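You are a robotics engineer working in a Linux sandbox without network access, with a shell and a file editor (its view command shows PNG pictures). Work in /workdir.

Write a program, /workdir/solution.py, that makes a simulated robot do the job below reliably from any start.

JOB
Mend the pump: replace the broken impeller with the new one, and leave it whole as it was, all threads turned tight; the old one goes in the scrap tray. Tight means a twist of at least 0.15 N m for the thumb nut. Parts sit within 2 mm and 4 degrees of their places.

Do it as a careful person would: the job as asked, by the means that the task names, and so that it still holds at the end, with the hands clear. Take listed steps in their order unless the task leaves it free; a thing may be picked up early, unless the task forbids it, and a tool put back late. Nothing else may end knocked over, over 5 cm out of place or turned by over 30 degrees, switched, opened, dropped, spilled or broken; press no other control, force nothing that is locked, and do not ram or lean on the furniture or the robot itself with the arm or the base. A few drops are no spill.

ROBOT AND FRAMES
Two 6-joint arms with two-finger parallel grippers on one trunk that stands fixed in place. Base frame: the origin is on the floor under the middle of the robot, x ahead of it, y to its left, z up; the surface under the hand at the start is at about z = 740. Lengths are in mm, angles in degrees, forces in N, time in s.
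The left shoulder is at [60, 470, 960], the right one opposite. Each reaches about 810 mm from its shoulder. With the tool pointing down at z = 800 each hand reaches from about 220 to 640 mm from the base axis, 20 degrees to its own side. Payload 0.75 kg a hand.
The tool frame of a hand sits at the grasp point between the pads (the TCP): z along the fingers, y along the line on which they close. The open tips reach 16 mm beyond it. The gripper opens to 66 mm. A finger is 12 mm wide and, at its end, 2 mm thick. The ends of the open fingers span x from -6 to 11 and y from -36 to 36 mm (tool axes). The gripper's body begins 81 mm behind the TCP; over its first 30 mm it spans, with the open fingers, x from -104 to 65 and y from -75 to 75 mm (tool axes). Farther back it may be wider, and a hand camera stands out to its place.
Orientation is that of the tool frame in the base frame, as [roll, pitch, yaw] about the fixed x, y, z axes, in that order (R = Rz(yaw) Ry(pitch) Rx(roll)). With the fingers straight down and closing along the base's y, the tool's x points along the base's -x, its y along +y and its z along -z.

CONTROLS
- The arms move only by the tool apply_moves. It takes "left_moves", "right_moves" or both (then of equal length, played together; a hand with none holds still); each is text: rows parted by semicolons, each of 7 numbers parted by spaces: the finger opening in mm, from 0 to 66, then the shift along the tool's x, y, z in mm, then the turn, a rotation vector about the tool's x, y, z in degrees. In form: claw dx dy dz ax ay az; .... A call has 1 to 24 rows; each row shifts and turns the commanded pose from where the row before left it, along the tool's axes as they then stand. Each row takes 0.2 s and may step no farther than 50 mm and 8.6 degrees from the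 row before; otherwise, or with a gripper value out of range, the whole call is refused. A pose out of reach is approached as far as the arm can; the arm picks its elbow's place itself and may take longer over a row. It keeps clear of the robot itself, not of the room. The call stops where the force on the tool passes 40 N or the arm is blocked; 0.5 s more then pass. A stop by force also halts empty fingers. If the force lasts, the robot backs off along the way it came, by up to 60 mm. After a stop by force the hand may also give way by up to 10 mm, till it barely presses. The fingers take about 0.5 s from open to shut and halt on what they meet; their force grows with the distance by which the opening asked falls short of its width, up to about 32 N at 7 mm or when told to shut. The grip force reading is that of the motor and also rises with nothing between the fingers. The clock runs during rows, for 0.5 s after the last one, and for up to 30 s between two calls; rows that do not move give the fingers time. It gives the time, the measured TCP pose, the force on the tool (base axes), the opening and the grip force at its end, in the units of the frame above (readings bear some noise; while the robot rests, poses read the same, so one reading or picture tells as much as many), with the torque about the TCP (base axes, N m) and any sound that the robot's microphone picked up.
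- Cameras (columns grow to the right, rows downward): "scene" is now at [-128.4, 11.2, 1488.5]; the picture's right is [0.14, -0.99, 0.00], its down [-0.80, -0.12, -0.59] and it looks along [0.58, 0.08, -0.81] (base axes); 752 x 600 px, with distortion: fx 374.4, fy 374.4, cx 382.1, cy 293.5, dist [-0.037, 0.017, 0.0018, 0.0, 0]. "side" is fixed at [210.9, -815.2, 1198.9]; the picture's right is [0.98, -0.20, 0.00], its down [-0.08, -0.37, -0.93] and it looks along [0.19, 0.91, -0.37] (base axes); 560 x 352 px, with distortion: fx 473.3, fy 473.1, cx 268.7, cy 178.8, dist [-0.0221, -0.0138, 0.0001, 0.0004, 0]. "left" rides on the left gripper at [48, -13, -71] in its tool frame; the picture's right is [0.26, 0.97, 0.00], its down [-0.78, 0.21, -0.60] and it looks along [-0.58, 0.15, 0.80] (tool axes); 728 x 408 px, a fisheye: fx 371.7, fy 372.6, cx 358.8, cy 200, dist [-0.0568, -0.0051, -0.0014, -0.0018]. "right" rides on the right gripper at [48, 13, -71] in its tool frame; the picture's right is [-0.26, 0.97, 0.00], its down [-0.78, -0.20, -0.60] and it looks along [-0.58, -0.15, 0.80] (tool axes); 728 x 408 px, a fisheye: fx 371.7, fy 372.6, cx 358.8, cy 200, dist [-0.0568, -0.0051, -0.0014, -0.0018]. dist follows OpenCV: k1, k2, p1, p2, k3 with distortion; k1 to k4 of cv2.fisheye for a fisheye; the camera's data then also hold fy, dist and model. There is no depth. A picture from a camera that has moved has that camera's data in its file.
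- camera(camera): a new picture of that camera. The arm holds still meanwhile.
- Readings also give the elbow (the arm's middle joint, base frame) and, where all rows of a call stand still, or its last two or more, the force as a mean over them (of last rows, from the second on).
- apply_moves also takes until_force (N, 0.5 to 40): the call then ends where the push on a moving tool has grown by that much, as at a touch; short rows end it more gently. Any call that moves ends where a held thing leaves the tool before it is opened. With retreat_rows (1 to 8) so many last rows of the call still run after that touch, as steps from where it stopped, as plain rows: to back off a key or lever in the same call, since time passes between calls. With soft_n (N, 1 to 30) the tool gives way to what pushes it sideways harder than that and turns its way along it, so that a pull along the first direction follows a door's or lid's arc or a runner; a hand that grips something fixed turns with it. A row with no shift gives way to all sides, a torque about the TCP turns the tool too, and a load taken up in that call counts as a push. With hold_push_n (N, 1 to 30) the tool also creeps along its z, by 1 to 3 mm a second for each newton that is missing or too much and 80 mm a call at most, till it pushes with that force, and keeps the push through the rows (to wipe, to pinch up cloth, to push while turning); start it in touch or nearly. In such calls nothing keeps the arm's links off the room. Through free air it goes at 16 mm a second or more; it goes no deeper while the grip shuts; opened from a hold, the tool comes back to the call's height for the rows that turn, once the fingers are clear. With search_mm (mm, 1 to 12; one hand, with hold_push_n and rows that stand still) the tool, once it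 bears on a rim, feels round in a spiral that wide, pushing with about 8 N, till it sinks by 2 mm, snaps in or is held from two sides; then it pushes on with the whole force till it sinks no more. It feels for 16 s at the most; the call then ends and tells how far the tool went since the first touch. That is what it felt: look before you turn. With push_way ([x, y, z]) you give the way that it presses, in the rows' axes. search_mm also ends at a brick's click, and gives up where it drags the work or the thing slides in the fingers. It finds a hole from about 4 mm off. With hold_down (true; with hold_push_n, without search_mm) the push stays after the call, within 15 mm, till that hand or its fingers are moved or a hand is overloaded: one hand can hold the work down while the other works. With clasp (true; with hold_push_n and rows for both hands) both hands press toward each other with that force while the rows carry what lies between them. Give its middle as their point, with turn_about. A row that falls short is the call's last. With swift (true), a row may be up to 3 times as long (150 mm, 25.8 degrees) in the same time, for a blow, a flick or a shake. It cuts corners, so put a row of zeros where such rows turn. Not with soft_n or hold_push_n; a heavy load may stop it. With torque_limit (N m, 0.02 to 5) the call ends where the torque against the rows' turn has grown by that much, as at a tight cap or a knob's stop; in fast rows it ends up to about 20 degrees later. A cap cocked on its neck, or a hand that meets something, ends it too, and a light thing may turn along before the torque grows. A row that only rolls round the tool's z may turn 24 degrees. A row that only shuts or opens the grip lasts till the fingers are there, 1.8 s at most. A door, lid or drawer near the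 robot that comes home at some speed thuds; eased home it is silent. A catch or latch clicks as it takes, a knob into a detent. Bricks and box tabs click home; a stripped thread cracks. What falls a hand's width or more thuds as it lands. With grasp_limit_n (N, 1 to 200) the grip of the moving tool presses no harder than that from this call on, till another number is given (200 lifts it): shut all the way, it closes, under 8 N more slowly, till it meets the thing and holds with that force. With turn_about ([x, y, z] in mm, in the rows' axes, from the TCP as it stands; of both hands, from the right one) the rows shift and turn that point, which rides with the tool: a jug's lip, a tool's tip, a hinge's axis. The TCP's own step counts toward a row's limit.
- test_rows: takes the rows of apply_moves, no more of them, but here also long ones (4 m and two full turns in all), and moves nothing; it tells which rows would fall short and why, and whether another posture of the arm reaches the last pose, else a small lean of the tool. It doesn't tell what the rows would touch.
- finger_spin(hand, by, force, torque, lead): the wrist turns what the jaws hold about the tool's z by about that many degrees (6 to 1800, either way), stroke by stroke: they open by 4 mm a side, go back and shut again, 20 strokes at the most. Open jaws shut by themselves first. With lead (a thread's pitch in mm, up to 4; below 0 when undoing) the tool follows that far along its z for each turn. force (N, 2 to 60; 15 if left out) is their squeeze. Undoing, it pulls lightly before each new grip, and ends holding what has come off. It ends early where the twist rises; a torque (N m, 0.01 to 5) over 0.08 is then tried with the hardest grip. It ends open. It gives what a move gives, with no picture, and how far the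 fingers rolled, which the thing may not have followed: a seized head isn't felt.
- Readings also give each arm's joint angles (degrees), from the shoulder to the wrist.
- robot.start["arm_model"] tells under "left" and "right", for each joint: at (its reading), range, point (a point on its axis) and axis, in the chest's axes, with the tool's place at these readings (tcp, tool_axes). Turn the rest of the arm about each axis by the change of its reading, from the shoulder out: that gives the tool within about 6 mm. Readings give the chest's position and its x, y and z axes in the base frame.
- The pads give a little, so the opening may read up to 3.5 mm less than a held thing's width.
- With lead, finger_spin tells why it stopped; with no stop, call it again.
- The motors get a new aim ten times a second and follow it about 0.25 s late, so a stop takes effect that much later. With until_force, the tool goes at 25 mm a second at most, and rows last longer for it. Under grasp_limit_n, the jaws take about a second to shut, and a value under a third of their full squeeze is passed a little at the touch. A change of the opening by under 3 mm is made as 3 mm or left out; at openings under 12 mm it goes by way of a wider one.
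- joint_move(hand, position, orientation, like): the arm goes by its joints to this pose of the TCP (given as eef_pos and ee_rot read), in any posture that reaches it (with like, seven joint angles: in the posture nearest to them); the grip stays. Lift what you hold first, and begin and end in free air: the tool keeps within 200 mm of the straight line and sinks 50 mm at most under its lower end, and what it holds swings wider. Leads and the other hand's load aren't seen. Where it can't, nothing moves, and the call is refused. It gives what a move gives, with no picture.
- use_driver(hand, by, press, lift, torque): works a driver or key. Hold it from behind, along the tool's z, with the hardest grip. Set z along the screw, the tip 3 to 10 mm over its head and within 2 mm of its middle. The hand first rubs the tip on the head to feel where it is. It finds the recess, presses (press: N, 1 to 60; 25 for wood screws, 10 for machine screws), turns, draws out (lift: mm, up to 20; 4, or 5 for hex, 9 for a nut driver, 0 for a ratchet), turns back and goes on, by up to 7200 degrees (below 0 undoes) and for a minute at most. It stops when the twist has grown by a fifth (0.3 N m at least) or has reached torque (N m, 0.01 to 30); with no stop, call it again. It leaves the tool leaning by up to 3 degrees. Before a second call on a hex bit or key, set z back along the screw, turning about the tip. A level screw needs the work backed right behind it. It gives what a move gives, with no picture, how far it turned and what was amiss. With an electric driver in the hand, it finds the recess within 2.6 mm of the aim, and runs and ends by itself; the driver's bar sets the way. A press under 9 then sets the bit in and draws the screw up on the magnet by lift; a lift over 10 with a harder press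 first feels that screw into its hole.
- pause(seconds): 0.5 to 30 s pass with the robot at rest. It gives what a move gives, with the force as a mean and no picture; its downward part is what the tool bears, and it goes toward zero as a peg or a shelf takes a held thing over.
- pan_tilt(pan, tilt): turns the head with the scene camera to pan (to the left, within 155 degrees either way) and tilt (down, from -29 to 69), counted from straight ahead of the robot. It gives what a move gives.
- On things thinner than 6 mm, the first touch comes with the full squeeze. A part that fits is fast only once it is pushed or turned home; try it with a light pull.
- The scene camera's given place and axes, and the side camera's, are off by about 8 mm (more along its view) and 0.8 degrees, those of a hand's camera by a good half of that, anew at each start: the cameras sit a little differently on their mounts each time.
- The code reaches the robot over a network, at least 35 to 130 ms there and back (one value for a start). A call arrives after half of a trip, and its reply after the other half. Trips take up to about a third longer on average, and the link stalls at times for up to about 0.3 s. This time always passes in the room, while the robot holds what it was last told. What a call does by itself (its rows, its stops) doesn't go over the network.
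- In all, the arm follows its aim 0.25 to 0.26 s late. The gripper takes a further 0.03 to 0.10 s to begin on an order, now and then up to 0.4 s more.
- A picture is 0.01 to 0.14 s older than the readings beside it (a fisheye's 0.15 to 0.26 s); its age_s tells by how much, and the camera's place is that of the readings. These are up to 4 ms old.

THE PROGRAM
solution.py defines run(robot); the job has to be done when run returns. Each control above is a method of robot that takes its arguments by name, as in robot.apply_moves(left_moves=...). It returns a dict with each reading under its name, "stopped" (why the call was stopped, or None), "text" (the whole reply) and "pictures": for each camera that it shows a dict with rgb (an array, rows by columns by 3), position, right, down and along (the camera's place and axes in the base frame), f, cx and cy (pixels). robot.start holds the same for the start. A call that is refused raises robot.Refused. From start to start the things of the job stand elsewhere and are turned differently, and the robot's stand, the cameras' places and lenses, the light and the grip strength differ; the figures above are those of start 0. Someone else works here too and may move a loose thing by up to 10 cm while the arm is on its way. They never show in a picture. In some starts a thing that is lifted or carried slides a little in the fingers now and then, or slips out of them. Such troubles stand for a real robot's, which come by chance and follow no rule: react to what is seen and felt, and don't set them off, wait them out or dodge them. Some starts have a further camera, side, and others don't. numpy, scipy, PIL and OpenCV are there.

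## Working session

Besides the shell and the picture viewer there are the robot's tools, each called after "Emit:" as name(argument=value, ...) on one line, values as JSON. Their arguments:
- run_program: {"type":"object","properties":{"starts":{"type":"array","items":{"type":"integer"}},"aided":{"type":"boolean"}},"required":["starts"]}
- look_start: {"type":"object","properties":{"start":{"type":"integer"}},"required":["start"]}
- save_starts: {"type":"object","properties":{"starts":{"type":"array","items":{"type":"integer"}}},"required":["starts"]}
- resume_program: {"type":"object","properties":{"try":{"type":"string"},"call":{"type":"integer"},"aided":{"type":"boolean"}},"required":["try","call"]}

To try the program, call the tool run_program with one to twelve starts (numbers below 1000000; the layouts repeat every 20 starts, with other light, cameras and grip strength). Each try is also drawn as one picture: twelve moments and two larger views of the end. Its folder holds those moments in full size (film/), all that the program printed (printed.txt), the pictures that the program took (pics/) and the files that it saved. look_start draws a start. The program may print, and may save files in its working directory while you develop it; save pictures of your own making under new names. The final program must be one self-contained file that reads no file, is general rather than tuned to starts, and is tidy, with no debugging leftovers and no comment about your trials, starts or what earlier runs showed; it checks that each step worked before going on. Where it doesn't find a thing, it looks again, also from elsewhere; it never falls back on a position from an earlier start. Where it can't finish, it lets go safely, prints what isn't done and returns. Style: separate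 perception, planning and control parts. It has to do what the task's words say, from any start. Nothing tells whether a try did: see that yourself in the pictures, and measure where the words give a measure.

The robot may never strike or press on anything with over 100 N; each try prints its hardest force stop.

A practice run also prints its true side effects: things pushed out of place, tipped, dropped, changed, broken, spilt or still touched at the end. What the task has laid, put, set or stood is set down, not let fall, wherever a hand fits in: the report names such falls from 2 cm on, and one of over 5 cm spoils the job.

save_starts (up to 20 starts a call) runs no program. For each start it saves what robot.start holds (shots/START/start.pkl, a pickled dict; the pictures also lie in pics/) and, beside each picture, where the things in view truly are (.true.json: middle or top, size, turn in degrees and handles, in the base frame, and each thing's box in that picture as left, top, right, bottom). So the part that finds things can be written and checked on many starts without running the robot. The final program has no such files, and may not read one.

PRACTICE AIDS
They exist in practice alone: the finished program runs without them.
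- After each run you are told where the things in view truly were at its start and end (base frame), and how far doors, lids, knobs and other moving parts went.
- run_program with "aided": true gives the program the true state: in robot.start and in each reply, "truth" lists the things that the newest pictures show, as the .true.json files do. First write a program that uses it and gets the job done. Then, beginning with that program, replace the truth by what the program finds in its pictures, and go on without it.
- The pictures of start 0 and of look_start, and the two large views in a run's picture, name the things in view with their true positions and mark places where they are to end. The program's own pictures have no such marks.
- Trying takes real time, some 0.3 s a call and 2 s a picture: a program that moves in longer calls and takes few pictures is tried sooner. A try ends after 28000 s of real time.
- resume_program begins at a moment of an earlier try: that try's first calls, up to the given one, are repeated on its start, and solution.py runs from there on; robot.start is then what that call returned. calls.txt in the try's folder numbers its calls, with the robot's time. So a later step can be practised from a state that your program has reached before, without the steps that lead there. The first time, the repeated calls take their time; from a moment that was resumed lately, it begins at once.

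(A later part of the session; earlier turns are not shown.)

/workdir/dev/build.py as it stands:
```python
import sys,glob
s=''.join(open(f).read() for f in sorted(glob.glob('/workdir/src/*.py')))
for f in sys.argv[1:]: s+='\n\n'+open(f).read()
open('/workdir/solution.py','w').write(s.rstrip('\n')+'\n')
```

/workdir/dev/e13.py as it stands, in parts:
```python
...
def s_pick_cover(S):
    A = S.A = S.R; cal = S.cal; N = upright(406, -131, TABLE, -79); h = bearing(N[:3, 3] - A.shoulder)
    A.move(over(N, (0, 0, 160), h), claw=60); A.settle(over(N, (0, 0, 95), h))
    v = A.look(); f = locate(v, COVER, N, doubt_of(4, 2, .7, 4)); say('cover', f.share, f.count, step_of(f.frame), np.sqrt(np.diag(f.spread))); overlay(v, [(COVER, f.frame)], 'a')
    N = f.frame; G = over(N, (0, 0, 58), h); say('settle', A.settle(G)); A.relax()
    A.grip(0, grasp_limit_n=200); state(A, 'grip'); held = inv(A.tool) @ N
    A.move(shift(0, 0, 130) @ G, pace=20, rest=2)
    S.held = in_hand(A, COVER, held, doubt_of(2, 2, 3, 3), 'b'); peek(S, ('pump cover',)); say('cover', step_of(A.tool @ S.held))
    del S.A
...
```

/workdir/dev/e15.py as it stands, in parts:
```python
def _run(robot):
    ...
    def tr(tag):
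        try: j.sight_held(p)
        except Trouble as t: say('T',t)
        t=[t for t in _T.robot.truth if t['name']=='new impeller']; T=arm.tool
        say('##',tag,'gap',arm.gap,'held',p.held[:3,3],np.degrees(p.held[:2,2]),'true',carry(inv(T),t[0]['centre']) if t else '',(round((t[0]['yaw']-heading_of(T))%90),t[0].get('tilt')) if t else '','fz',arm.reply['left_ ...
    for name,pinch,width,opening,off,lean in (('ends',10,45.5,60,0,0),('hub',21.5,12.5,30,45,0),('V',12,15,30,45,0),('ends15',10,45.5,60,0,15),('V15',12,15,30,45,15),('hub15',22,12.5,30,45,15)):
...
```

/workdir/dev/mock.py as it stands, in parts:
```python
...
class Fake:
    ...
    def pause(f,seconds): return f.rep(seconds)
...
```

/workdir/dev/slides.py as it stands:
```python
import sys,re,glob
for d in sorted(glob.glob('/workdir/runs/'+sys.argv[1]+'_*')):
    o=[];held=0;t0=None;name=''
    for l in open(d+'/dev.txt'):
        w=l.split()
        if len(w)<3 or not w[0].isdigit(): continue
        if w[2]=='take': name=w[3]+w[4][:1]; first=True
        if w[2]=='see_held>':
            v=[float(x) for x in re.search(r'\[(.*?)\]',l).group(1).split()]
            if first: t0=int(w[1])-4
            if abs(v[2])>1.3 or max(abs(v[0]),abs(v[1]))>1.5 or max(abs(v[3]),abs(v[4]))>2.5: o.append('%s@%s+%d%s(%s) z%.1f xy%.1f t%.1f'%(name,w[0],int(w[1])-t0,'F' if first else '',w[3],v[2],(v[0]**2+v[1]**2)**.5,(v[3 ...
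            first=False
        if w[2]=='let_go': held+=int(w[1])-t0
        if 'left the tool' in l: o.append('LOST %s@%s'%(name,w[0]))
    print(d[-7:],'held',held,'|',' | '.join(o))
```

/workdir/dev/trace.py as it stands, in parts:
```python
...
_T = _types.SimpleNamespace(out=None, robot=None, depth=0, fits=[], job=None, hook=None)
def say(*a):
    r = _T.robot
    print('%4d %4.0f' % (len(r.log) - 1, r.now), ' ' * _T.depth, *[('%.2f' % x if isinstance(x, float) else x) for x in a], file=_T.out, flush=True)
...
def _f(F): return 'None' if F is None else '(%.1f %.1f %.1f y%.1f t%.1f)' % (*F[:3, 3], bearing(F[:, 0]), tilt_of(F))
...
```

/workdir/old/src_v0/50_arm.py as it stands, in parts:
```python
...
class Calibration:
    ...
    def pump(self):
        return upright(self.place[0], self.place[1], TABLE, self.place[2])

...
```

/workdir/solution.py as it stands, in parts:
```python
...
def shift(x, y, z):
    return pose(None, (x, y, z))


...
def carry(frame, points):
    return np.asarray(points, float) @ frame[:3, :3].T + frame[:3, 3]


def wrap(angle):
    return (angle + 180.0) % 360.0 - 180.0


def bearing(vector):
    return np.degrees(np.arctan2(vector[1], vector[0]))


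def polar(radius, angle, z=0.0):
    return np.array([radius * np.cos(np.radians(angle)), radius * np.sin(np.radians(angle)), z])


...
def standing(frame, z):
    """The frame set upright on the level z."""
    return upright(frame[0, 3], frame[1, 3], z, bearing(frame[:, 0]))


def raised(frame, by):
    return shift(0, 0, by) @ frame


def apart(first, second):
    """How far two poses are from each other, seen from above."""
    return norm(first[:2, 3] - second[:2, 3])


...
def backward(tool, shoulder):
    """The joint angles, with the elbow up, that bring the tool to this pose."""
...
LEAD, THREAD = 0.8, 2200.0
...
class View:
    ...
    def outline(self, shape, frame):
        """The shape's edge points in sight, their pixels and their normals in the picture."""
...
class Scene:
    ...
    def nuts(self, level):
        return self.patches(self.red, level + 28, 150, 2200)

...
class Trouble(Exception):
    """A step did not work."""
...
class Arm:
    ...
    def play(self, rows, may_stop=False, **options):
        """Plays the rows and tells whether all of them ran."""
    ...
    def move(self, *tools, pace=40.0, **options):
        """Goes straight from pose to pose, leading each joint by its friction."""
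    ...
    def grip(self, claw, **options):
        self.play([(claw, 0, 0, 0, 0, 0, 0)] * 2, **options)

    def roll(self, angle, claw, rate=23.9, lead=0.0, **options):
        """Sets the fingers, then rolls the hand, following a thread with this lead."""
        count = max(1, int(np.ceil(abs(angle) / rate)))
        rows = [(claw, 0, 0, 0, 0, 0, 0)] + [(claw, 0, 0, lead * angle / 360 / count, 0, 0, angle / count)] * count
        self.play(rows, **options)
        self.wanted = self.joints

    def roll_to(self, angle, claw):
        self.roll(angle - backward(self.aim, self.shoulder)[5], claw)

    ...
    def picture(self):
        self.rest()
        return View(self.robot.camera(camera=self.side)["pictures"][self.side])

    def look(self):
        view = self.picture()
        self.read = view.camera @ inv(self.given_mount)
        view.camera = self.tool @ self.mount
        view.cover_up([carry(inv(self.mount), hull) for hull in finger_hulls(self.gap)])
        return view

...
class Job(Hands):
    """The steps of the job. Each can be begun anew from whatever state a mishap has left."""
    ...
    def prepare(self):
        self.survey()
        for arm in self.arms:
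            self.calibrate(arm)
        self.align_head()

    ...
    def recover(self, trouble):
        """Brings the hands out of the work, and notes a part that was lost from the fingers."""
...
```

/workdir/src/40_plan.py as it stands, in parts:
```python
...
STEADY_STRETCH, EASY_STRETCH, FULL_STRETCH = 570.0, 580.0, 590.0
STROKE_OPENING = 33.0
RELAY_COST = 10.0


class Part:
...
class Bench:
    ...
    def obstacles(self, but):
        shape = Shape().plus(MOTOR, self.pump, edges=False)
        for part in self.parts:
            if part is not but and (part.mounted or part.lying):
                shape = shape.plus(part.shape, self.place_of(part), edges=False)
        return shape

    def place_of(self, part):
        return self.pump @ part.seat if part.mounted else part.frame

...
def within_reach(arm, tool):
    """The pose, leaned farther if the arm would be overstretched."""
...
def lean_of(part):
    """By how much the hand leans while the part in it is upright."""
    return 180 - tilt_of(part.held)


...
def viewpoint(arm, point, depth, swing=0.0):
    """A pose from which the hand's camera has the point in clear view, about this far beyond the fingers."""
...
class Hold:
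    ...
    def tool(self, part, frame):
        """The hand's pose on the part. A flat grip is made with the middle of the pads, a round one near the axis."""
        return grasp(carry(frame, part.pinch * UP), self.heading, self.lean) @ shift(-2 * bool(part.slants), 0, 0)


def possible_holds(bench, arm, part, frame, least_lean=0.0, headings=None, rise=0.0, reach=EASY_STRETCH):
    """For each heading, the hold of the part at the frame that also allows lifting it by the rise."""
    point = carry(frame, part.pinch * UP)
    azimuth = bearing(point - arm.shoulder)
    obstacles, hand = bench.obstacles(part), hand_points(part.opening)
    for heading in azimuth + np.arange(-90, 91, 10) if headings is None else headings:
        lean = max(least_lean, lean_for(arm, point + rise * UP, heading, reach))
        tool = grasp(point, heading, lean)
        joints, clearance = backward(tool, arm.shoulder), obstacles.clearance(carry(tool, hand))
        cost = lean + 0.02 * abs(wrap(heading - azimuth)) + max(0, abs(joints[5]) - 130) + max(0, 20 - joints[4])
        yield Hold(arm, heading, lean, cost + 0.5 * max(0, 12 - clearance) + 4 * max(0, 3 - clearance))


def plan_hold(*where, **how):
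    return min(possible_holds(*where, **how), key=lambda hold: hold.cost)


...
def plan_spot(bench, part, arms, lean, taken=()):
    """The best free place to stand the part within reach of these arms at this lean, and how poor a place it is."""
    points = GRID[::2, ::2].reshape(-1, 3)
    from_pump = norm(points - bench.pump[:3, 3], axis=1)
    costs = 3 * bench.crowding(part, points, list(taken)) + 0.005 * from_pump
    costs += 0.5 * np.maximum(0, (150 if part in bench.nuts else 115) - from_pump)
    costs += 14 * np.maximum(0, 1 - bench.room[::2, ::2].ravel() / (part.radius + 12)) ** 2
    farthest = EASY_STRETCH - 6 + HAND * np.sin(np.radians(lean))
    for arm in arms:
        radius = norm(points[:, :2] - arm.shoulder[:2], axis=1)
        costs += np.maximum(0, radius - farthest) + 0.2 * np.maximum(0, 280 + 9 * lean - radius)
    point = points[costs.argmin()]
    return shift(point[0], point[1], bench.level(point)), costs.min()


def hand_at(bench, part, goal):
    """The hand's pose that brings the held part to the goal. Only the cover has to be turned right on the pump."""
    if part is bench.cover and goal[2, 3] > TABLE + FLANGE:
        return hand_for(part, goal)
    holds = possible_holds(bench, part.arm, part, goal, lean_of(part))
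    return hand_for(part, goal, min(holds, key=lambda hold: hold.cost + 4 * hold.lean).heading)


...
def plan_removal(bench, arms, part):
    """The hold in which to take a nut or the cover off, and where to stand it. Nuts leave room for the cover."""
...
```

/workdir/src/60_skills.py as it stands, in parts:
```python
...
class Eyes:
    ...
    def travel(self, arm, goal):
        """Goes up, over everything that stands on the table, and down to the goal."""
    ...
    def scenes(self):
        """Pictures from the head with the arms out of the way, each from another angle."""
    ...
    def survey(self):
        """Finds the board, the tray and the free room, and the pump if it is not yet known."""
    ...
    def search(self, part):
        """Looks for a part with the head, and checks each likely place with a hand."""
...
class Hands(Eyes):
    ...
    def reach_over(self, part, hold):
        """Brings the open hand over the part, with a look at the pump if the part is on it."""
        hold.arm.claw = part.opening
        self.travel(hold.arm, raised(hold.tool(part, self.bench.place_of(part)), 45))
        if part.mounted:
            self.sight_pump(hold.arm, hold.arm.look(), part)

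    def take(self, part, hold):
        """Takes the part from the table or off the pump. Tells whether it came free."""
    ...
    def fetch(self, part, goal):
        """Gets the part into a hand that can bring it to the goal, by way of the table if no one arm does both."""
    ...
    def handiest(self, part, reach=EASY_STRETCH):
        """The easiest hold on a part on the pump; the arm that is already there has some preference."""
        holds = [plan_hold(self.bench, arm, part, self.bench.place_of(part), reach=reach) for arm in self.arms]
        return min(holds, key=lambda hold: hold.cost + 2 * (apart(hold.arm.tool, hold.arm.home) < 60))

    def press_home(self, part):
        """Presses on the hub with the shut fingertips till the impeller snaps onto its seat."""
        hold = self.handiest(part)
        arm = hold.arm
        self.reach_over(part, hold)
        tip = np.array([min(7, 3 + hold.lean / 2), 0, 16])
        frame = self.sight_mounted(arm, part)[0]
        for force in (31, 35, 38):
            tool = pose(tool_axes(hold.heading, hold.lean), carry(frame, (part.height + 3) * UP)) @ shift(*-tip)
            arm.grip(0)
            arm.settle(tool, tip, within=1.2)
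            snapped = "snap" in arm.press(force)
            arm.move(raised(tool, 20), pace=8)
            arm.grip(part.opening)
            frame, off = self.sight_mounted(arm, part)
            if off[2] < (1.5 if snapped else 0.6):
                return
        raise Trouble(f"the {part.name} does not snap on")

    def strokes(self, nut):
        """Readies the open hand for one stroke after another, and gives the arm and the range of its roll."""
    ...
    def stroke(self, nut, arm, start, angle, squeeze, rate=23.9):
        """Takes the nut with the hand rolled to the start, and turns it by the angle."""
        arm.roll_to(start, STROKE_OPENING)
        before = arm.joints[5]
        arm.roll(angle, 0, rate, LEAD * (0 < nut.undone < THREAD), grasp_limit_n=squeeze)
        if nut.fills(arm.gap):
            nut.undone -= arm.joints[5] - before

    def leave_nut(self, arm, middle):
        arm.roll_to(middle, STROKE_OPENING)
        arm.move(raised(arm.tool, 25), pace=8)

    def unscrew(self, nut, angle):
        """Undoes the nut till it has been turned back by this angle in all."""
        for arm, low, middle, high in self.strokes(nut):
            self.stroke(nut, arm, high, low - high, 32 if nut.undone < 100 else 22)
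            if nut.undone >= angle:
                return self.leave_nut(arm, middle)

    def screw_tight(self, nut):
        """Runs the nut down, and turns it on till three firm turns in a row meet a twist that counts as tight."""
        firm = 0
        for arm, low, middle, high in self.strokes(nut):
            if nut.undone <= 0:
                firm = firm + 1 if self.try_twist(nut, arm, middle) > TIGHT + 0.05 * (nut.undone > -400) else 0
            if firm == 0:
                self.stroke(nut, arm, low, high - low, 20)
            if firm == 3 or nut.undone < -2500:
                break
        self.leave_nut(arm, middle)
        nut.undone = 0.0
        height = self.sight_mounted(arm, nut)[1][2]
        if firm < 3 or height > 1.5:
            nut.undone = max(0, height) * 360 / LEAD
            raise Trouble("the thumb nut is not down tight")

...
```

```bash
cd /workdir && cat > dev/tight.py <<'E'
import sys,re,glob
for d in sorted(glob.glob('/workdir/runs/'+sys.argv[1]+'_*')):
    o=[];on=False
    for l in open(d+'/dev.txt'):
        w=l.split()
        if len(w)<3 or not w[0].isdigit(): continue
        if w[2]=='mount' and 'nut' in l: on=True; o.append('\n   '); n=k=0; t0=int(w[1])
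        if not on: continue
        if w[2]=='dock': o.append('lean%s'%w[-1]); n=k=0
        if w[2]=='let_go': o.append('%ds'%(int(w[1])-t0))
        if w[2]=='stroke>': n+=1; u=w[5]; a=w[3]
        if w[2]=='plan_sweep>': k+=1
        if w[2]=='try_twist>':
            if n: o.append('[%dx%s,%d resets,u%s]'%(n,a,k,u)); n=0
            o.append(w[3]); after=True
        if w[2]=='sight_mounted>' and o[-1][0]=='0': o.append('h%s'%re.search(r'\[(.*?)\]',l).group(1).split()[2])
    print(d[-7:],' '.join(o))
E
python3 dev/tight.py 038
```

```text
_start0 
    lean0 52s [38x60,9 resets,u-23] 0.41 h-0.3 0.33 0.29 h-0.9 
    lean1 58s [21x105,2 resets,u-55] 0.37 0.37 0.40 h0.1 
    lean1 48s [19x125,2 resets,u-97] 0.48 0.42 0.49 h0.1
start11 
    lean21 75s [51x45,7 resets,u-25] 0.22 h-0.5 0.22 0.22 h-1.1 
    lean1 67s [25x110,6 resets,u-78] 0.25 0.20 h-1.8 0.27 h-0.7 
    lean6 52s [16x140,5 resets,u-8] 0.35 0.34 0.27 h-1.5
start12 
    lean1 55s [15x320,5 resets,u-303] 0.51 0.49 0.43 h0.5 
    lean1 98s [21x320,5 resets,u-231] 0.25 h0.2 0.33 0.25 h0.4 
    lean1 43s [8x215,2 resets,u-140] 0.29 0.27 0.31 h-1.1
start13 
    lean12 59s [51x45,17 resets,u-21] 0.39 h-0.7 0.38 0.41 h-0.2 
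    lean1 55s [18x210,2 resets,u-206] 0.41 h-0.9 0.51 0.54 h-1.7 
    lean0 76s [23x105,3 resets,u-93] 0.46 h-1.1 0.44 h-0.1 0.48 h-0.6
start14 
    lean7 48s [47x50,17 resets,u-4] 0.37 0.31 0.22 h-0.2 
    lean1 60s [22x105,2 resets,u-77] 0.30 0.31 0.36 h-1.3 
    lean0 44s [26x60,7 resets,u-31] 0.25 h-1.1 0.49 0.26 h-1.4
start15 
_start3 
_start4 
    lean9 40s [51x45,15 resets,u-24] 0.45 h-1. 0.39 h-0.6 0.32 h-1.5 
    lean3 45s [19x95,2 resets,u-30] 0.38 0.41 0.41 h-0.9 
    lean1 68s [21x110,1 resets,u-82] 0.39 0.43 0.47 h-1.9
_start5 
_start7 
    lean9 44s [46x50,13 resets,u-8] 0.18 h-0.3 [1x50,14 resets,u-80] 0.12 [1x50,14 resets,u-152] 0.36 0.46 0.35 h-0.4 
    lean4 53s [26x90,7 resets,u-87] 0.29 0.29 h-1.4 0.30 h0.3 
    lean1 58s [11x205,2 resets,u-39] 0.32 0.24 0.16 h-0.4 [1x205,3 resets,u-315] 0.28 0.24 0.28 h0.4
_start8 
    lean1 61s [20x65,5 resets,u-15] 0.47 0.51 h-0.4 0.41 h-0.9 
    lean1 70s [22x105,3 resets,u-1] 0.34 0.39 0.41 h-1.8 
    lean1 58s [21x100,5 resets,u-54] 0.46 0.40 0.46 h-0.6
_start9 
    lean2 37s [15x120,5 resets,u-17] 0.26 h-0.7 0.40 0.42 h0.1 
    lean0 63s [22x70,4 resets,u-62] 0.29 0.42 0.51 h-1.5 
    lean1 59s [23x100,1 resets,u-72] 0.28 0.30 0.33 h-1.5
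```

```bash
cd /workdir && python3 dev/slides.py 036; sed -n 305,327p runs/036_start3/dev.txt | sed 's/  */ /g' | cut -c1-150; echo; sed -n 222,237p runs/036_start1/dev.txt | sed 's/  */ /g' | cut -c1-150
```

```text
_start0 held 69 | LOST newi@465 | LOST newi@465
_start1 held 71 | brokeni@405+13(0.79/63) z-1.4 xy0.4 t1.7 | newi@449+11(0.65/89) z-3.2 xy0.1 t0.4 | newi@493+71(0.60/92) z5.0 xy9.4 t21.1 | newi@498+77(0.62/95) z-2.2 xy1.7 t0.2 | LOST newi@519 | LOST newi@519
start10 held 420 | thumbn@395+4F(0.58/60) z2.2 xy0.2 t2.3 | thumbn@1021+70(0.61/62) z-3.8 xy0.5 t5.9
start11 held 0 | 
_start2 held 351 | newi@1103+69(0.29/141) z-6.9 xy9.2 t28.7
_start3 held 84 | newi@518+9(0.48/86) z-2.2 xy0.1 t3.1 | newi@523+14(0.47/85) z0.3 xy2.2 t4.2 | newi@559+51(0.53/85) z1.5 xy2.0 t0.2 | LOST newi@742 | LOST newi@742
_start6 held 914 | thumbn@201+10(0.80/40) z-1.8 xy0.8 t2.8 | newi@528+118(0.69/86) z0.3 xy1.6 t3.3 | newi@538+134(0.53/94) z2.5 xy10.0 t26.2 | newi@559+155(0.60/95) z0.2 xy1.1 t3.3 | newi@608+205(0.54/96) z0.1 xy1.2 t3.7 | newi@673+291(0.66/101) z0.1 xy1.3 t3.4 | newi@788+412(0.65/93) z0.3 xy0.4 t4.2 | newi@798+424(0.50/90) z-0.8 xy2.6 t5.2 | newi@823+449(0.61/76) z0.5 xy1.3 t4.4 | newi@848+475(0.68/77) z-0.0 xy1.2 t2.8
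_start8 held 73 | newi@593+73(0.51/86) z1.3 xy3.1 t5.1 | newi@598+78(0.66/83) z1.7 xy1.3 t2.9 | newi@646+134(0.68/87) z-3.0 xy0.9 t4.5 | newi@649+137(0.53/89) z0.4 xy1.6 t4.0 | LOST newi@763 | LOST newi@763
 674 867 see_held> 0.60/88 d [-0. 0. -0. -0.1 0.2 0.1] (412.2 -98.2 827.6 y-90.5 t0.4) true [417, -97, 837] y-180 t3
 674 867 see_pump> 0.86/143 d [-0.2 -0. 0.2 -0. -0. 0. ] (414.0 -97.0 740.2 y-117.0 t0.0) true [417, -98, 784] y-117 t0
 674 867 sight_both> [ 1.9 -1.1 -0.5 -0.4 0. 26.5]
 680 874 settle> n2 [ 0.3 -0.1 0. ] reach 451
 682 876 see_held> 0.64/90 d [-0.1 0.1 -0.1 -0.1 0.1 -0. ] (413.2 -97.6 827.4 y-90.6 t0.5) true [418, -97, 837] y-180 t3
 682 876 see_pump> 0.83/143 d [ 0.1 -0.1 -0. -0.1 -0. -0. ] (413.8 -97.2 740.0 y-117.1 t0.1) true [417, -98, 784] y-117 t0
 682 876 sight_both> [ 0.7 -0.4 -0.5 -0.4 0. 26.5]
 685 878 see_held> 0.57/88 d [ 0.2 -0.1 0. -0.5 -0.4 0.1] (414.2 -97.0 825.5 y-90.4 t0.5) true [418, -96, 835] y-180 t2
 685 878 see_pump> 0.86/141 d [-0.5 0.2 0. -0. 0. 0.1] (414.3 -96.8 740.0 y-117.0 t0.0) true [417, -98, 784] y-117 t0
 685 878 height_of> 85.47 p [413.7 -96.6 846.4] F [-1.7 -1.2 13.7] tw 0.00 gap 12.5
 698 893 settle> n4 [ 0.2 0.9 -0.2] reach 450
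 700 894 see_held> 0.65/88 d [-0.1 0.1 0. 0.4 0.3 -0.1] (415.3 -96.8 827.3 y-90.6 t0.4) true [420, -96, 837] y180 t3
 700 894 see_pump> 0.86/146 d [ 0.1 -0.1 -0. -0.1 -0. -0. ] (413.8 -97.2 740.0 y-117.1 t0.1) true [417, -98, 784] y-117 t0
 700 894 sight_both> [-0.9 1.1 -0.7 0.2 0.4 26.5]
 709 904 settle> n3 [-0.2 0.3 0.1] reach 452
 711 905 see_held> 0.61/87 d [-0.2 0.3 -0.2 -0.1 0.3 -0.3] (415.4 -96.5 827.4 y-90.8 t0.4) true [419, -96, 837] y-180 t3
 711 905 see_pump> 0.86/144 d [-0.2 0. -0.1 -0.1 -0.1 -0. ] (414.1 -97.0 739.9 y-117.1 t0.1) true [417, -98, 784] y-117 t0
 711 905 sight_both> [-0.9 0.7 -0.5 -0.4 0.1 26.3]
 714 909 settle> n1 [ 0.1 0.1 -0.1] reach 453
 716 910 see_held> 0.68/88 d [-0.2 0.2 -0.4 -0.2 0.1 0.2] (415.1 -97.4 825.8 y-90.7 t0.5) true [419, -97, 836] y180 t3
 716 910 see_pump> 0.86/140 d [-0. -0.1 -0. -0.1 -0. -0. ] (414.0 -97.0 740.0 y-117.1 t0.1) true [417, -98, 784] y-117 t0
 716 910 sight_both> [-0.1 1. -2.2 -0.4 -0.2 26.4]
 742 940 !! stopped (right hand): the held thing left the tool; the commanded pose

 485 695 recover ***** the new impeller does not snap on
 489 701 grip> p [ 329.8 -398.2 1019. ] F [-0.4 -0.7 1.2] tw -0.05 gap 40.0
 489 701 mount ===== new impeller
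 489 701 dock new impeller lean 2
 493 704 see_held> 0.60/92 d [-6.8 6.5 5. 14.9 14.9 1.3] (314.0 13.8 876.2 y-13.4 t20.6) true [318, 11, 885] y-106 t19
 493 704 see_pump> 0.82/128 d [-2.7 -0.4 -0.1 -0.1 0.2 -0.5] (312.5 10.1 739.9 y-73.1 t0.2) true [314, 13, 784] y-71 t0
 493 704 sight_both> [-3.4 2.3 48.3 6.2 20.4 57.2]
 496 708 settle> n1 [0. 0. 1.1] reach 453
 498 710 see_held> 0.62/95 d [-1.4 0.9 -2.2 0.2 0.1 -0.5] (311.1 11.7 826.6 y-16.4 t0.4) true [315, 10, 835] y-105 t2
 498 710 see_pump> 0.89/120 d [-3.4 -0.5 -0.3 0.1 0.2 -0.3] (311.8 11.5 739.7 y-73.2 t0.3) true [314, 13, 784] y-71 t0
 498 710 sight_both> [-0.7 -0.5 -1.1 -0.2 0.3 56.8]
 507 720 settle> n3 [-0.2 -0.2 -0.3] reach 454
 509 722 see_held> 0.70/96 d [-0. -0. -0. 0.2 -0.2 -0.1] (312.1 10.1 827.0 y-16.7 t0.5) true [315, 10, 835] y-105 t2
 509 722 see_pump> 0.93/120 d [-1.7 -0.5 -0.1 0.1 0.1 -0.1] (312.7 9.8 739.9 y-73.0 t0.2) true [314, 13, 784] y-71 t0
 509 722 sight_both> [-0.7 -0.4 -0.9 0.3 0.1 56.4]
 519 735 !! stopped in row 5 (left hand): the held thing left the tool; the comman
```

```bash
cd /workdir && python3 - <<'E'
def sub(f,a,b,n=1):
    s=open(f).read(); assert s.count(a)>=1,(f,a); open(f,'w').write(s.replace(a,b) if n==0 else s.replace(a,b,n))
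P='src/40_plan.py'; S='src/60_skills.py'
sub(S,'''            if off[2] < (1.5 if snapped else 0.6):
                return
        raise Trouble(f"the {part.name} does not snap on")
''','''            if snapped:
                break
        if off[2] > (3.5 if snapped else 2.3):
            raise Trouble(f"the {part.name} does not snap on")
''')
sub(S,'''                self.stroke(nut, arm, low, high - low, 20)
''','''                angle = min(high - low, max(80, nut.undone + 20))
                self.stroke(nut, arm, np.clip(middle - angle / 2, low, high - angle), angle, 20)
''')
sub(P,'''        joints, clearance = backward(tool, arm.shoulder), obstacles.clearance(carry(tool, hand))
''','''        joints, outline = backward(tool, arm.shoulder), carry(tool, hand)
        clearance = min(obstacles.clearance(outline), norm(outline[:, :2], axis=1).min() - TRUNK)
''')
sub(P,'RELAY_COST = 10.0\n','RELAY_COST = 10.0\nTRUNK = 185.0\n')
sub(P,'''    farthest = EASY''','''    costs += 0.6 * np.maximum(0, TRUNK + 105 - norm(points[:, :2], axis=1))
    farthest = EASY''')
E
cat > dev/e16.py <<'E'
def T_(name,near): 
    c=[t for t in _T.robot.truth if t['name'].endswith(name) and 'centre' in t]
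    return min(c,key=lambda t:norm(np.array(t['centre'])[:2]-near[:2,3])) if c else None
def e_tight(j):
    b=j.bench; nut=b.nuts[1]; arm=j.handiest(nut).arm
    def lean(l): j.handiest=lambda p,reach=0: plan_hold(b,arm,nut,b.place_of(nut),l,reach=STEADY_STRETCH)
    def yaw(tag,*a):
        arm.picture(); n,p=T_('nut',b.place_of(nut)),T_('motor',b.pump); say('##',tag,n and p and wrap(n['yaw']-p['yaw']),*a)
    def back():
        nut.undone=0; j.unscrew(nut,90)
    def curve(gs):
        lean(0); g=j.strokes(nut)
        for force in gs:
            _,lo,mid,hi=next(g); arm.roll_to(mid-24,33); arm.roll(12,33,rate=4); f=arm.twist; arm.roll(24,0,rate=4,grasp_limit_n=force); tw=arm.twist-f; gf=arm.reply[arm.side+'_finger_force']; arm.grip(33); yaw('grip %d'%force,tw,gf)
        j.leave_nut(arm,mid)
    lean(0); j.reach_over(nut,j.handiest(nut)); yaw('initial'); curve((8,14)); 
    g=j.strokes(nut); _,lo,mid,hi=next(g); j.stroke(nut,arm,mid+30,-60,32); j.leave_nut(arm,mid); yaw('undone')
    curve((8,8,8,8,12,12,16,16,22,22,32,32))
    for l in (22,12,22):
        lean(l); back(); yaw('undone at lean %d'%l); j.screw_tight(nut); yaw('tight at lean %d'%l); curve((14,22,32))
def e_drop(j,seed):
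    b=j.bench; rnd=np.random.default_rng(seed)
    def drop(part,where):
        arm=part.arm
        if where=='pump': arm.move(within_reach(arm,hand_at(b,part,shift(*rnd.normal(0,1.5,2),rnd.uniform(3,40))@b.pump@part.hover))) if apart(arm.tool,b.pump)<70 else j.travel(arm,hand_at(b,part,shift(*rnd.normal(0,1.5,2),rnd.uniform(3,40))@b.pump@part.hover)); arm.grip(part.opening)
        else:
            spot=plan_spot(b,part,[arm],lean_of(part))[0]; j.travel(arm,hand_at(b,part,raised(spot,110 if where=='high' else 35)))
            v=arm.aim[:3,:3].T@polar(rnd.uniform(0,12),rnd.uniform(0,360)); arm.play([(0,*v,0,0,0),(part.opening,*v,0,0,0),(part.opening,*v,0,0,0)],may_stop=True); arm.wanted=arm.joints
        last=arm.tool@part.held; part.arm=None; part.frame=standing(last,740); arm.grip(66); j.robot.pause(seconds=2)
        arm.move(within_reach(arm,raised(arm.tool,40))); next(j.scenes()); calls=[len(j.robot.log)-1]
        c=[t for t in _T.robot.truth if t['name']==(part.name if part is not b.cover else 'pump cover') and not any(norm(np.array(t['centre'])[:2]-b.place_of(o)[:2,3])<(5 if o.mounted else 12) and abs(t['centre'][2]-b.place_of(o)[2,3]-18)<(8 if o.mounted else 20) for o in b.nuts if o is not part and part in b.nuts)]
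        say('##DROP',part.name,where,_f(last),[(t['centre'],t['yaw'],t.get('tilt')) for t in c]); cams=[]
        if c:
            p=np.array(c[0]['centre']); arm=min(j.arms,key=lambda a:norm(p-a.shoulder)); part.frame=shift(p[0],p[1],740)
            for depth,swing in ((150,0),(100,45),(100,-45)):
                j.travel(arm,viewpoint(arm,p,depth,swing)); v=arm.look(); cams.append((len(j.robot.log)-1,v.camera,cv2.imencode('.png',v.blind)[1]))
            D.append(dict(name=part.name,where=where,last=last,true=c[0],scene=calls[0],slip=j.slip,cams=cams,pump=b.pump,board=b.board,tray=b.tray,parts=[(o.name,o.mounted,o.frame) for o in b.parts],index=b.parts.index(part))); _pk.dump(D,open('drops.pkl','wb'))
    D=[]; W=list(rnd.permutation(['high','low','pump']))
    def grab(part):
        if part in b.nuts: j.unscrew(part,THREAD+60)
        j.survey(); j.take(part,plan_removal(b,j.arms,part)[0] if part is not b.old else j.handiest(part))
    for part,w in ((b.nuts[1],'high'),(b.nuts[2],'low'),(b.nuts[0],'pump'),(b.cover,('high','low','pump')[seed%3]),(b.old,W[1]),(b.new,W[2])):
        try:
            if part is b.new: j.fetch(part,b.pump@part.hover)
            elif part is b.old and W[0]=='cover': continue
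            else: grab(part)
            drop(part,w)
            if part is b.cover and w=='pump': W[0]='cover'; W[2]='high'
        except (Trouble,j.robot.Refused) as t: say('TROUBLE',t); j.recover(None)
def _run(robot):
    j=Job(robot); j.prepare(); x,y=j.bench.pump[:2,3]
    if x<338 and y<8 and bearing(j.bench.pump[:,0])>-105 and x>322: e_tight(j)
    else: e_drop(j,int(abs(x*7+y*3)))
E
python3 dev/build.py dev/trace.py dev/e16.py && python3 -c "import ast;ast.parse(open('solution.py').read())"; cat runs/036_start0/printed.txt | tail -5
```

```text
Mishap: the new impeller is nowhere to be seen.
Mishap: the new impeller is nowhere to be seen.
Mishap: the new impeller is nowhere to be seen.
Mishap: the new impeller is nowhere to be seen.
Not done: press the new impeller on; put the cover on; screw thumb nut 1 tight; screw thumb nut 2 tight; screw thumb nut 3 tight.
```

Emit:
run_program(starts=[0,8,1,9,12,18,19,6], aided=true)

```text
start 0: the program ran to its end; ended at 744 s after 667 calls; force stops 0; side effects: none; picture: runs/039_start0/film.png
truly, at the start (base frame, mm): pump motor middle [335.0, 4.0, 784.0], turned -74.0 degrees; pump cover middle [347.0, 5.0, 835.0], turned -74.0 degrees; new impeller middle [309.0, 265.0, 757.0], turned 24.0 degrees; thumb nut middle [385.0, 18.0, 831.0], turned -74.0 degrees; thumb nut middle [301.0, 43.0, 831.0], turned -74.0 degrees; thumb nut middle [327.0, -47.0, 831.0], turned -74.0 degrees; broken impeller middle [334.0, 5.0, 822.0], turned -74.0 degrees; scrap tray top [509.0, -221.0, 744.0], turned 78.0 degrees; brown parts board middle [379.0, 228.0, 749.0], turned -91.0 degrees; scrap tray middle [509.0, -221.0, 755.0], turned -102.0 degrees; folded work shorts middle [412.0, 537.0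, 764.0], turned -89.0 degrees; folded work shorts middle [402.0, 532.0, 748.0], turned -91.0 degrees; blue work shorts middle [714.0, 286.0, 774.0], its own corners (two of the hem, then the upper outer ends) [[668.0, 296.0, 741.0], [677.0, 167.0, 741.0], [781.0, 168.0, 745.0], [807.0, 316.0, 742.0]], the middle of its top edge [734.0, 211.0, 741.0], 18% lying open; black plug middle [310.0, -418.0, 770.0], turned -90.0 degrees; green plug middle [348.0, -418.0, 770.0], turned -90.0 degrees
truly, at the end (base frame, mm): pump motor middle [335.0, 5.0, 784.0], turned -75.0 degrees; pump cover middle [347.0, 6.0, 835.0], turned -75.0 degrees; new impeller middle [309.0, 265.0, 757.0], turned 24.0 degrees; thumb nut middle [385.0, 19.0, 831.0], turned -75.0 degrees; thumb nut middle [301.0, 45.0, 831.0], turned -117.0 degrees; thumb nut middle [326.0, -46.0, 831.0], turned -75.0 degrees; scrap tray top [509.0, -221.0, 744.0], turned 78.0 degrees; brown parts board middle [379.0, 228.0, 749.0], turned -91.0 degrees; green plug middle [348.0, -418.0, 770.0], turned -90.0 degrees; black plug middle [310.0, -418.0, 770.0], turned -90.0 degrees; brown plug middle [386.0, -418.0, 770.0], turned -90.0 degrees; blue plug middle [424.0, -418.0, 770.0], turned -90.0 degrees; scrap tray middle [509.0, -221.0, 755.0], turned -102.0 degrees; pump leaflet middle [718.0, -102.0, 873.0], turned -90.0 degrees

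start 8: the program ran to its end; ended at 806 s after 683 calls; force stops 0; side effects: none; picture: runs/039_start8/film.png
truly, at the start (base frame, mm): pump motor middle [331.0, -42.0, 784.0], turned -100.0 degrees; pump cover middle [342.0, -46.0, 835.0], turned -100.0 degrees; new impeller middle [361.0, 206.0, 757.0], turned -154.0 degrees; thumb nut middle [382.0, -51.0, 831.0], turned -100.0 degrees; thumb nut middle [317.0, 8.0, 831.0], turned -100.0 degrees; thumb nut middle [301.0, -85.0, 831.0], turned -100.0 degrees; broken impeller middle [330.0, -41.0, 822.0], turned -100.0 degrees; scrap tray top [386.0, -233.0, 744.0], turned 93.0 degrees; brown parts board middle [400.0, 190.0, 749.0], turned -90.0 degrees; scrap tray middle [386.0, -233.0, 755.0], turned -87.0 degrees; pump leaflet middle [693.0, -158.0, 873.0], turned -88.0 degrees; brown plug middle [386.0, -468.0, 770.0], turned -90.0 degrees; green plug middle [348.0, -468.0, 770.0], turned -90.0 degrees; blue plug middle [424.0, -468.0, 770.0], turned -90.0 degrees; black plug middle [310.0, -468.0, 770.0], turned -90.0 degrees; blue work shorts middle [714.0, 236.0, 774.0], its own corners (two of the hem, then the upper outer ends) [[668.0, 246.0, 741.0], [677.0, 117.0, 741.0], [781.0, 118.0, 745.0], [807.0, 266.0, 742.0]], the middle of its top edge [734.0, 161.0, 741.0], 18% lying open
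truly, at the end (base frame, mm): pump motor middle [331.0, -40.0, 784.0], turned -101.0 degrees; pump cover middle [342.0, -45.0, 835.0], turned -101.0 degrees; new impeller middle [361.0, 206.0, 757.0], turned -154.0 degrees; thumb nut middle [382.0, -50.0, 831.0], turned -101.0 degrees; thumb nut middle [318.0, 10.0, 831.0], turned -144.0 degrees; thumb nut middle [300.0, -82.0, 831.0], turned -101.0 degrees; broken impeller middle [330.0, -39.0, 822.0], turned -101.0 degrees; scrap tray top [386.0, -233.0, 744.0], turned 93.0 degrees; brown parts board middle [400.0, 190.0, 749.0], turned -90.0 degrees; green plug middle [348.0, -468.0, 770.0], turned -90.0 degrees; black plug middle [310.0, -468.0, 770.0], turned -90.0 degrees; brown plug middle [386.0, -468.0, 770.0], turned -90.0 degrees; blue plug middle [424.0, -468.0, 770.0], turned -90.0 degrees; scrap tray middle [386.0, -233.0, 755.0], turned -87.0 degrees; pump leaflet middle [693.0, -158.0, 873.0], turned -88.0 degrees

start 1: the program ran to its end; ended at 791 s after 556 calls; force stops 0; side effects: none; picture: runs/039_start1/film.png
truly, at the start (base frame, mm): pump motor middle [314.0, 7.0, 784.0], turned -73.0 degrees; pump cover middle [326.0, 8.0, 835.0], turned -73.0 degrees; new impeller middle [368.0, 306.0, 757.0], turned -99.0 degrees; thumb nut middle [364.0, 22.0, 831.0], turned -73.0 degrees; thumb nut middle [279.0, 45.0, 831.0], turned -73.0 degrees; thumb nut middle [307.0, -45.0, 831.0], turned -73.0 degrees; broken impeller middle [313.0, 7.0, 822.0], turned -73.0 degrees; scrap tray top [339.0, -194.0, 744.0], turned 95.0 degrees; scrap tray middle [339.0, -194.0, 755.0], turned -85.0 degrees; brown parts board middle [400.0, 240.0, 749.0], turned -90.0 degrees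; green plug middle [348.0, -418.0, 770.0], turned -90.0 degrees; black plug middle [310.0, -418.0, 770.0], turned -90.0 degrees; brown plug middle [386.0, -418.0, 770.0], turned -90.0 degrees; pump leaflet middle [698.0, -79.0, 873.0], turned -90.0 degrees; blue plug middle [424.0, -418.0, 770.0], turned -90.0 degrees; folded work shorts middle [412.0, 537.0, 764.0], turned -89.0 degrees
truly, at the end (base frame, mm): pump motor middle [315.0, 8.0, 784.0], turned -72.0 degrees; pump cover middle [421.0, 229.0, 773.0], turned 1.0 degrees; new impeller middle [507.0, 297.0, 757.0], turned -110.0 degrees; thumb nut middle [418.0, 269.0, 769.0], turned 14.0 degrees; thumb nut middle [485.0, 59.0, 758.0], turned 39.0 degrees; thumb nut middle [428.0, -92.0, 758.0], turned 113.0 degrees; broken impeller middle [407.0, 91.0, 751.0], turned -58.0 degrees; scrap tray top [339.0, -194.0, 744.0], turned 95.0 degrees; brown parts board middle [400.0, 240.0, 749.0], turned -90.0 degrees; blue work shorts middle [714.0, 286.0, 774.0], its own corners (two of the hem, then the upper outer ends) [[668.0, 296.0, 741.0], [677.0, 167.0, 741.0], [781.0, 168.0, 745.0], [807.0, 316.0, 742.0]], the middle of its top edge [734.0, 210.0, 741.0], 18% lying open; green plug middle [348.0, -418.0, 770.0], turned -90.0 degrees; black plug middle [310.0, -418.0, 770.0], turned -90.0 degrees; brown plug middle [386.0, -418.0, 770.0], turned -90.0 degrees; blue plug middle [424.0, -418.0, 770.0], turned -90.0 degrees; folded work shorts middle [412.0, 537.0, 764.0], turned -89.0 degrees; folded work shorts middle [403.0, 532.0, 748.0], turned -91.0 degrees

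start 9: the program ran to its end; ended at 802 s after 558 calls; force stops 0; side effects: impeller worn was dropped, not set down; picture: runs/039_start9/film.png
truly, at the start (base frame, mm): pump motor middle [387.0, -74.0, 784.0], turned -99.0 degrees; pump cover middle [399.0, -78.0, 835.0], turned -99.0 degrees; new impeller middle [453.0, 178.0, 757.0], turned -101.0 degrees; thumb nut middle [438.0, -82.0, 831.0], turned -99.0 degrees; thumb nut middle [373.0, -24.0, 831.0], turned -99.0 degrees; thumb nut middle [358.0, -117.0, 831.0], turned -99.0 degrees; broken impeller middle [386.0, -73.0, 822.0], turned -99.0 degrees; scrap tray top [503.0, -265.0, 744.0], turned 76.0 degrees; brown parts board middle [450.0, 140.0, 749.0], turned -90.0 degrees; scrap tray middle [503.0, -265.0, 755.0], turned -104.0 degrees; black plug middle [360.0, -518.0, 770.0], turned -90.0 degrees
truly, at the end (base frame, mm): pump motor middle [386.0, -73.0, 784.0], turned -98.0 degrees; pump cover middle [344.0, -371.0, 767.0], turned 0.0 degrees; new impeller middle [425.0, 66.0, 757.0], turned -139.0 degrees; thumb nut middle [341.0, -331.0, 763.0], turned -54.0 degrees; thumb nut middle [335.0, -214.0, 758.0], turned 129.0 degrees; thumb nut middle [417.0, -223.0, 758.0], turned -179.0 degrees; broken impeller middle [493.0, -144.0, 751.0], turned -111.0 degrees; scrap tray top [503.0, -265.0, 744.0], turned 76.0 degrees; brown parts board middle [450.0, 140.0, 749.0], turned -90.0 degrees; black plug middle [360.0, -518.0, 770.0], turned -90.0 degrees; green plug middle [398.0, -518.0, 770.0], turned -90.0 degrees; brown plug middle [436.0, -518.0, 770.0], turned -90.0 degrees; blue plug middle [474.0, -518.0, 770.0], turned -90.0 degrees; scrap tray middle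 [503.0, -265.0, 755.0], turned -104.0 degrees; blue work shorts middle [764.0, 186.0, 774.0], its own corners (two of the hem, then the upper outer ends) [[718.0, 196.0, 741.0], [727.0, 67.0, 741.0], [831.0, 68.0, 745.0], [857.0, 216.0, 742.0]], the middle of its top edge [784.0, 110.0, 741.0], 18% lying open; folded work shorts middle [462.0, 437.0, 764.0], turned -89.0 degrees

start 12: the program ran to its end; ended at 687 s after 480 calls; force stops 0; side effects: none; picture: runs/039_start12/film.png
truly, at the start (base frame, mm): pump motor middle [414.0, -94.0, 784.0], turned -99.0 degrees; pump cover middle [426.0, -98.0, 835.0], turned -99.0 degrees; new impeller middle [406.0, 178.0, 757.0], turned -178.0 degrees; thumb nut middle [466.0, -102.0, 831.0], turned -99.0 degrees; thumb nut middle [399.0, -44.0, 831.0], turned -99.0 degrees; thumb nut middle [385.0, -138.0, 831.0], turned -99.0 degrees; broken impeller middle [413.0, -93.0, 822.0], turned -99.0 degrees; scrap tray top [358.0, -281.0, 744.0], turned 98.0 degrees; scrap tray middle [358.0, -281.0, 755.0], turned -82.0 degrees; brown parts board middle [398.0, 128.0, 749.0], turned -90.0 degrees; pump leaflet middle [706.0, -207.0, 873.0], turned -91.0 degrees; brown plug middle [386.0, -518.0, 770.0], turned -90.0 degrees; green plug middle [348.0, -518.0, 770.0], turned -90.0 degrees; blue plug middle [424.0, -518.0, 770.0], turned -90.0 degrees; black plug middle [310.0, -518.0, 770.0], turned -90.0 degrees
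truly, at the end (base frame, mm): pump motor middle [414.0, -94.0, 784.0], turned -98.0 degrees; pump cover middle [420.0, -101.0, 855.0], turned -98.0 degrees; new impeller middle [302.0, -47.0, 751.0], turned 60.0 degrees; thumb nut middle [456.0, -105.0, 851.0], turned -28.0 degrees; thumb nut middle [328.0, -188.0, 758.0], turned -174.0 degrees; thumb nut middle [284.0, -170.0, 758.0], turned -94.0 degrees; broken impeller middle [413.0, -93.0, 822.0], turned -98.0 degrees; scrap tray top [358.0, -281.0, 744.0], turned 98.0 degrees; brown parts board middle [398.0, 128.0, 749.0], turned -90.0 degrees; scrap tray middle [358.0, -281.0, 755.0], turned -82.0 degrees; folded work shorts middle [412.0, 437.0, 764.0], turned -89.0 degrees; folded work shorts middle [403.0, 432.0, 748.0], turned -91.0 degrees; pump leaflet middle [706.0, -207.0, 873.0], turned -91.0 degrees

start 18: the program ran to its end; ended at 800 s after 585 calls; force stops 0; side effects: none; picture: runs/039_start18/film.png
truly, at the start (base frame, mm): pump motor middle [386.0, 67.0, 784.0], turned -104.0 degrees; pump cover middle [397.0, 62.0, 835.0], turned -104.0 degrees; new impeller middle [457.0, 346.0, 757.0], turned -71.0 degrees; thumb nut middle [436.0, 54.0, 831.0], turned -104.0 degrees; thumb nut middle [376.0, 118.0, 831.0], turned -104.0 degrees; thumb nut middle [353.0, 27.0, 831.0], turned -104.0 degrees; scrap tray top [328.0, -151.0, 744.0], turned 85.0 degrees; scrap tray middle [328.0, -151.0, 755.0], turned -95.0 degrees; brown parts board middle [399.0, 286.0, 749.0], turned -90.0 degrees; green plug middle [348.0, -368.0, 770.0], turned -90.0 degrees; black plug middle [310.0, -368.0, 770.0], turned -90.0 degrees; brown plug middle [386.0, -368.0, 770.0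], turned -90.0 degrees; blue plug middle [424.0, -368.0, 770.0], turned -90.0 degrees; pump leaflet middle [706.0, -34.0, 873.0], turned -87.0 degrees; folded work shorts middle [412.0, 587.0, 764.0], turned -89.0 degrees
truly, at the end (base frame, mm): pump motor middle [386.0, 67.0, 784.0], turned -104.0 degrees; pump cover middle [397.0, 62.0, 835.0], turned -104.0 degrees; new impeller middle [295.0, 136.0, 751.0], turned -148.0 degrees; thumb nut middle [480.0, 148.0, 758.0], turned 119.0 degrees; thumb nut middle [360.0, 215.0, 764.0], turned 71.0 degrees; thumb nut middle [478.0, 169.0, 751.0], turned 101.0 degrees; scrap tray top [328.0, -151.0, 744.0], turned 85.0 degrees; brown parts board middle [399.0, 286.0, 749.0], turned -90.0 degrees; green plug middle [348.0, -368.0, 770.0], turned -90.0 degrees; black plug middle [310.0, -368.0, 770.0], turned -90.0 degrees; brown plug middle [386.0, -368.0, 770.0], turned -90.0 degrees; blue plug middle [424.0, -368.0, 770.0], turned -90.0 degrees; scrap tray middle [328.0, -151.0, 755.0], turned -95.0 degrees; pump leaflet middle [706.0, -34.0, 873.0], turned -87.0 degrees

start 19: the program ran to its end; ended at 694 s after 499 calls; force stops 0; side effects: none; picture: runs/039_start19/film.png
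truly, at the start (base frame, mm): pump motor middle [330.0, 19.0, 784.0], turned -69.0 degrees; pump cover middle [342.0, 21.0, 835.0], turned -69.0 degrees; new impeller middle [350.0, 251.0, 757.0], turned 156.0 degrees; thumb nut middle [379.0, 38.0, 831.0], turned -69.0 degrees; thumb nut middle [293.0, 55.0, 831.0], turned -69.0 degrees; thumb nut middle [327.0, -33.0, 831.0], turned -69.0 degrees; broken impeller middle [329.0, 20.0, 822.0], turned -69.0 degrees; scrap tray top [392.0, -194.0, 744.0], turned 126.0 degrees; scrap tray middle [392.0, -194.0, 755.0], turned -54.0 degrees; brown plug middle [386.0, -418.0, 770.0], turned -90.0 degrees; blue plug middle [424.0, -418.0, 770.0], turned -90.0 degrees; green plug middle [348.0, -418.0, 770.0], turned -90.0 degrees; black plug middle [310.0, -418.0, 770.0], turned -90.0 degrees; pump leaflet middle [699.0, -88.0, 873.0], turned -90.0 degrees; brown parts board middle [400.0, 240.0, 749.0], turned -90.0 degrees
truly, at the end (base frame, mm): pump motor middle [334.0, 16.0, 784.0], turned -71.0 degrees; pump cover middle [350.0, 14.0, 841.0], turned -72.0 degrees; new impeller middle [348.0, 125.0, 752.0], turned -30.0 degrees; thumb nut middle [383.0, 32.0, 836.0], turned -50.0 degrees; thumb nut middle [355.0, 169.0, 764.0], turned -20.0 degrees; thumb nut middle [452.0, -68.0, 758.0], turned 132.0 degrees; scrap tray top [392.0, -194.0, 744.0], turned 126.0 degrees; brown parts board middle [400.0, 240.0, 749.0], turned -90.0 degrees; black plug middle [310.0, -418.0, 770.0], turned -90.0 degrees; green plug middle [348.0, -418.0, 770.0], turned -90.0 degrees; brown plug middle [386.0, -418.0, 770.0], turned -90.0 degrees; blue plug middle [424.0, -418.0, 770.0], turned -90.0 degrees; scrap tray middle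 [392.0, -194.0, 755.0], turned -54.0 degrees; blue work shorts middle [714.0, 286.0, 774.0], its own corners (two of the hem, then the upper outer ends) [[668.0, 296.0, 741.0], [677.0, 167.0, 741.0], [781.0, 168.0, 745.0], [807.0, 316.0, 742.0]], the middle of its top edge [734.0, 211.0, 741.0], 18% lying open; pump leaflet middle [699.0, -88.0, 873.0], turned -90.0 degrees; folded work shorts middle [412.0, 537.0, 764.0], turned -89.0 degrees

start 6: the program ran to its end; ended at 861 s after 635 calls; force stops 0; side effects: impeller worn was dropped, not set down; picture: runs/039_start6/film.png
truly, at the start (base frame, mm): pump motor middle [369.0, 68.0, 784.0], turned -72.0 degrees; pump cover middle [381.0, 69.0, 835.0], turned -72.0 degrees; new impeller middle [507.0, 336.0, 757.0], turned -36.0 degrees; thumb nut middle [418.0, 84.0, 831.0], turned -72.0 degrees; thumb nut middle [333.0, 105.0, 831.0], turned -72.0 degrees; thumb nut middle [363.0, 16.0, 831.0], turned -72.0 degrees; scrap tray top [427.0, -126.0, 744.0], turned 91.0 degrees; brown parts board middle [450.0, 290.0, 749.0], turned -90.0 degrees; folded work shorts middle [462.0, 587.0, 764.0], turned -89.0 degrees; folded work shorts middle [452.0, 582.0, 748.0], turned -91.0 degrees; scrap tray middle [427.0, -126.0, 755.0], turned -89.0 degrees; blue work shorts middle [764.0, 336.0, 774.0], its own corners (two of the hem, then the upper outer ends) [[718.0, 347.0, 741.0], [727.0, 217.0, 741.0], [831.0, 218.0, 745.0], [857.0, 366.0, 742.0]], the middle of its top edge [784.0, 261.0, 741.0], 18% lying open; black plug middle [360.0, -368.0, 770.0], turned -90.0 degrees; green plug middle [398.0, -368.0, 770.0], turned -90.0 degrees; brown plug middle [436.0, -368.0, 770.0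], turned -90.0 degrees
truly, at the end (base frame, mm): pump motor middle [369.0, 68.0, 784.0], turned -72.0 degrees; pump cover middle [447.0, 316.0, 773.0], turned -43.0 degrees; new impeller middle [382.0, 71.0, 829.0], turned 43.0 degrees; thumb nut middle [485.0, 156.0, 751.0], turned -53.0 degrees; thumb nut middle [401.0, 212.0, 764.0], turned 130.0 degrees; thumb nut middle [501.0, 144.0, 758.0], turned 108.0 degrees; broken impeller middle [514.0, 232.0, 757.0], turned -47.0 degrees; scrap tray top [428.0, -127.0, 744.0], turned 90.0 degrees; black plug middle [360.0, -368.0, 770.0], turned -90.0 degrees; green plug middle [398.0, -368.0, 770.0], turned -90.0 degrees; brown plug middle [436.0, -368.0, 770.0], turned -90.0 degrees; brown parts board middle [450.0, 290.0, 749.0], turned -90.0 degrees; scrap tray middle [428.0, -127.0, 755.0], turned -90.0 degrees; blue plug middle [474.0, -368.0, 770.0], turned -90.0 degrees; pump leaflet middle [723.0, -38.0, 873.0], turned -92.0 degrees
```

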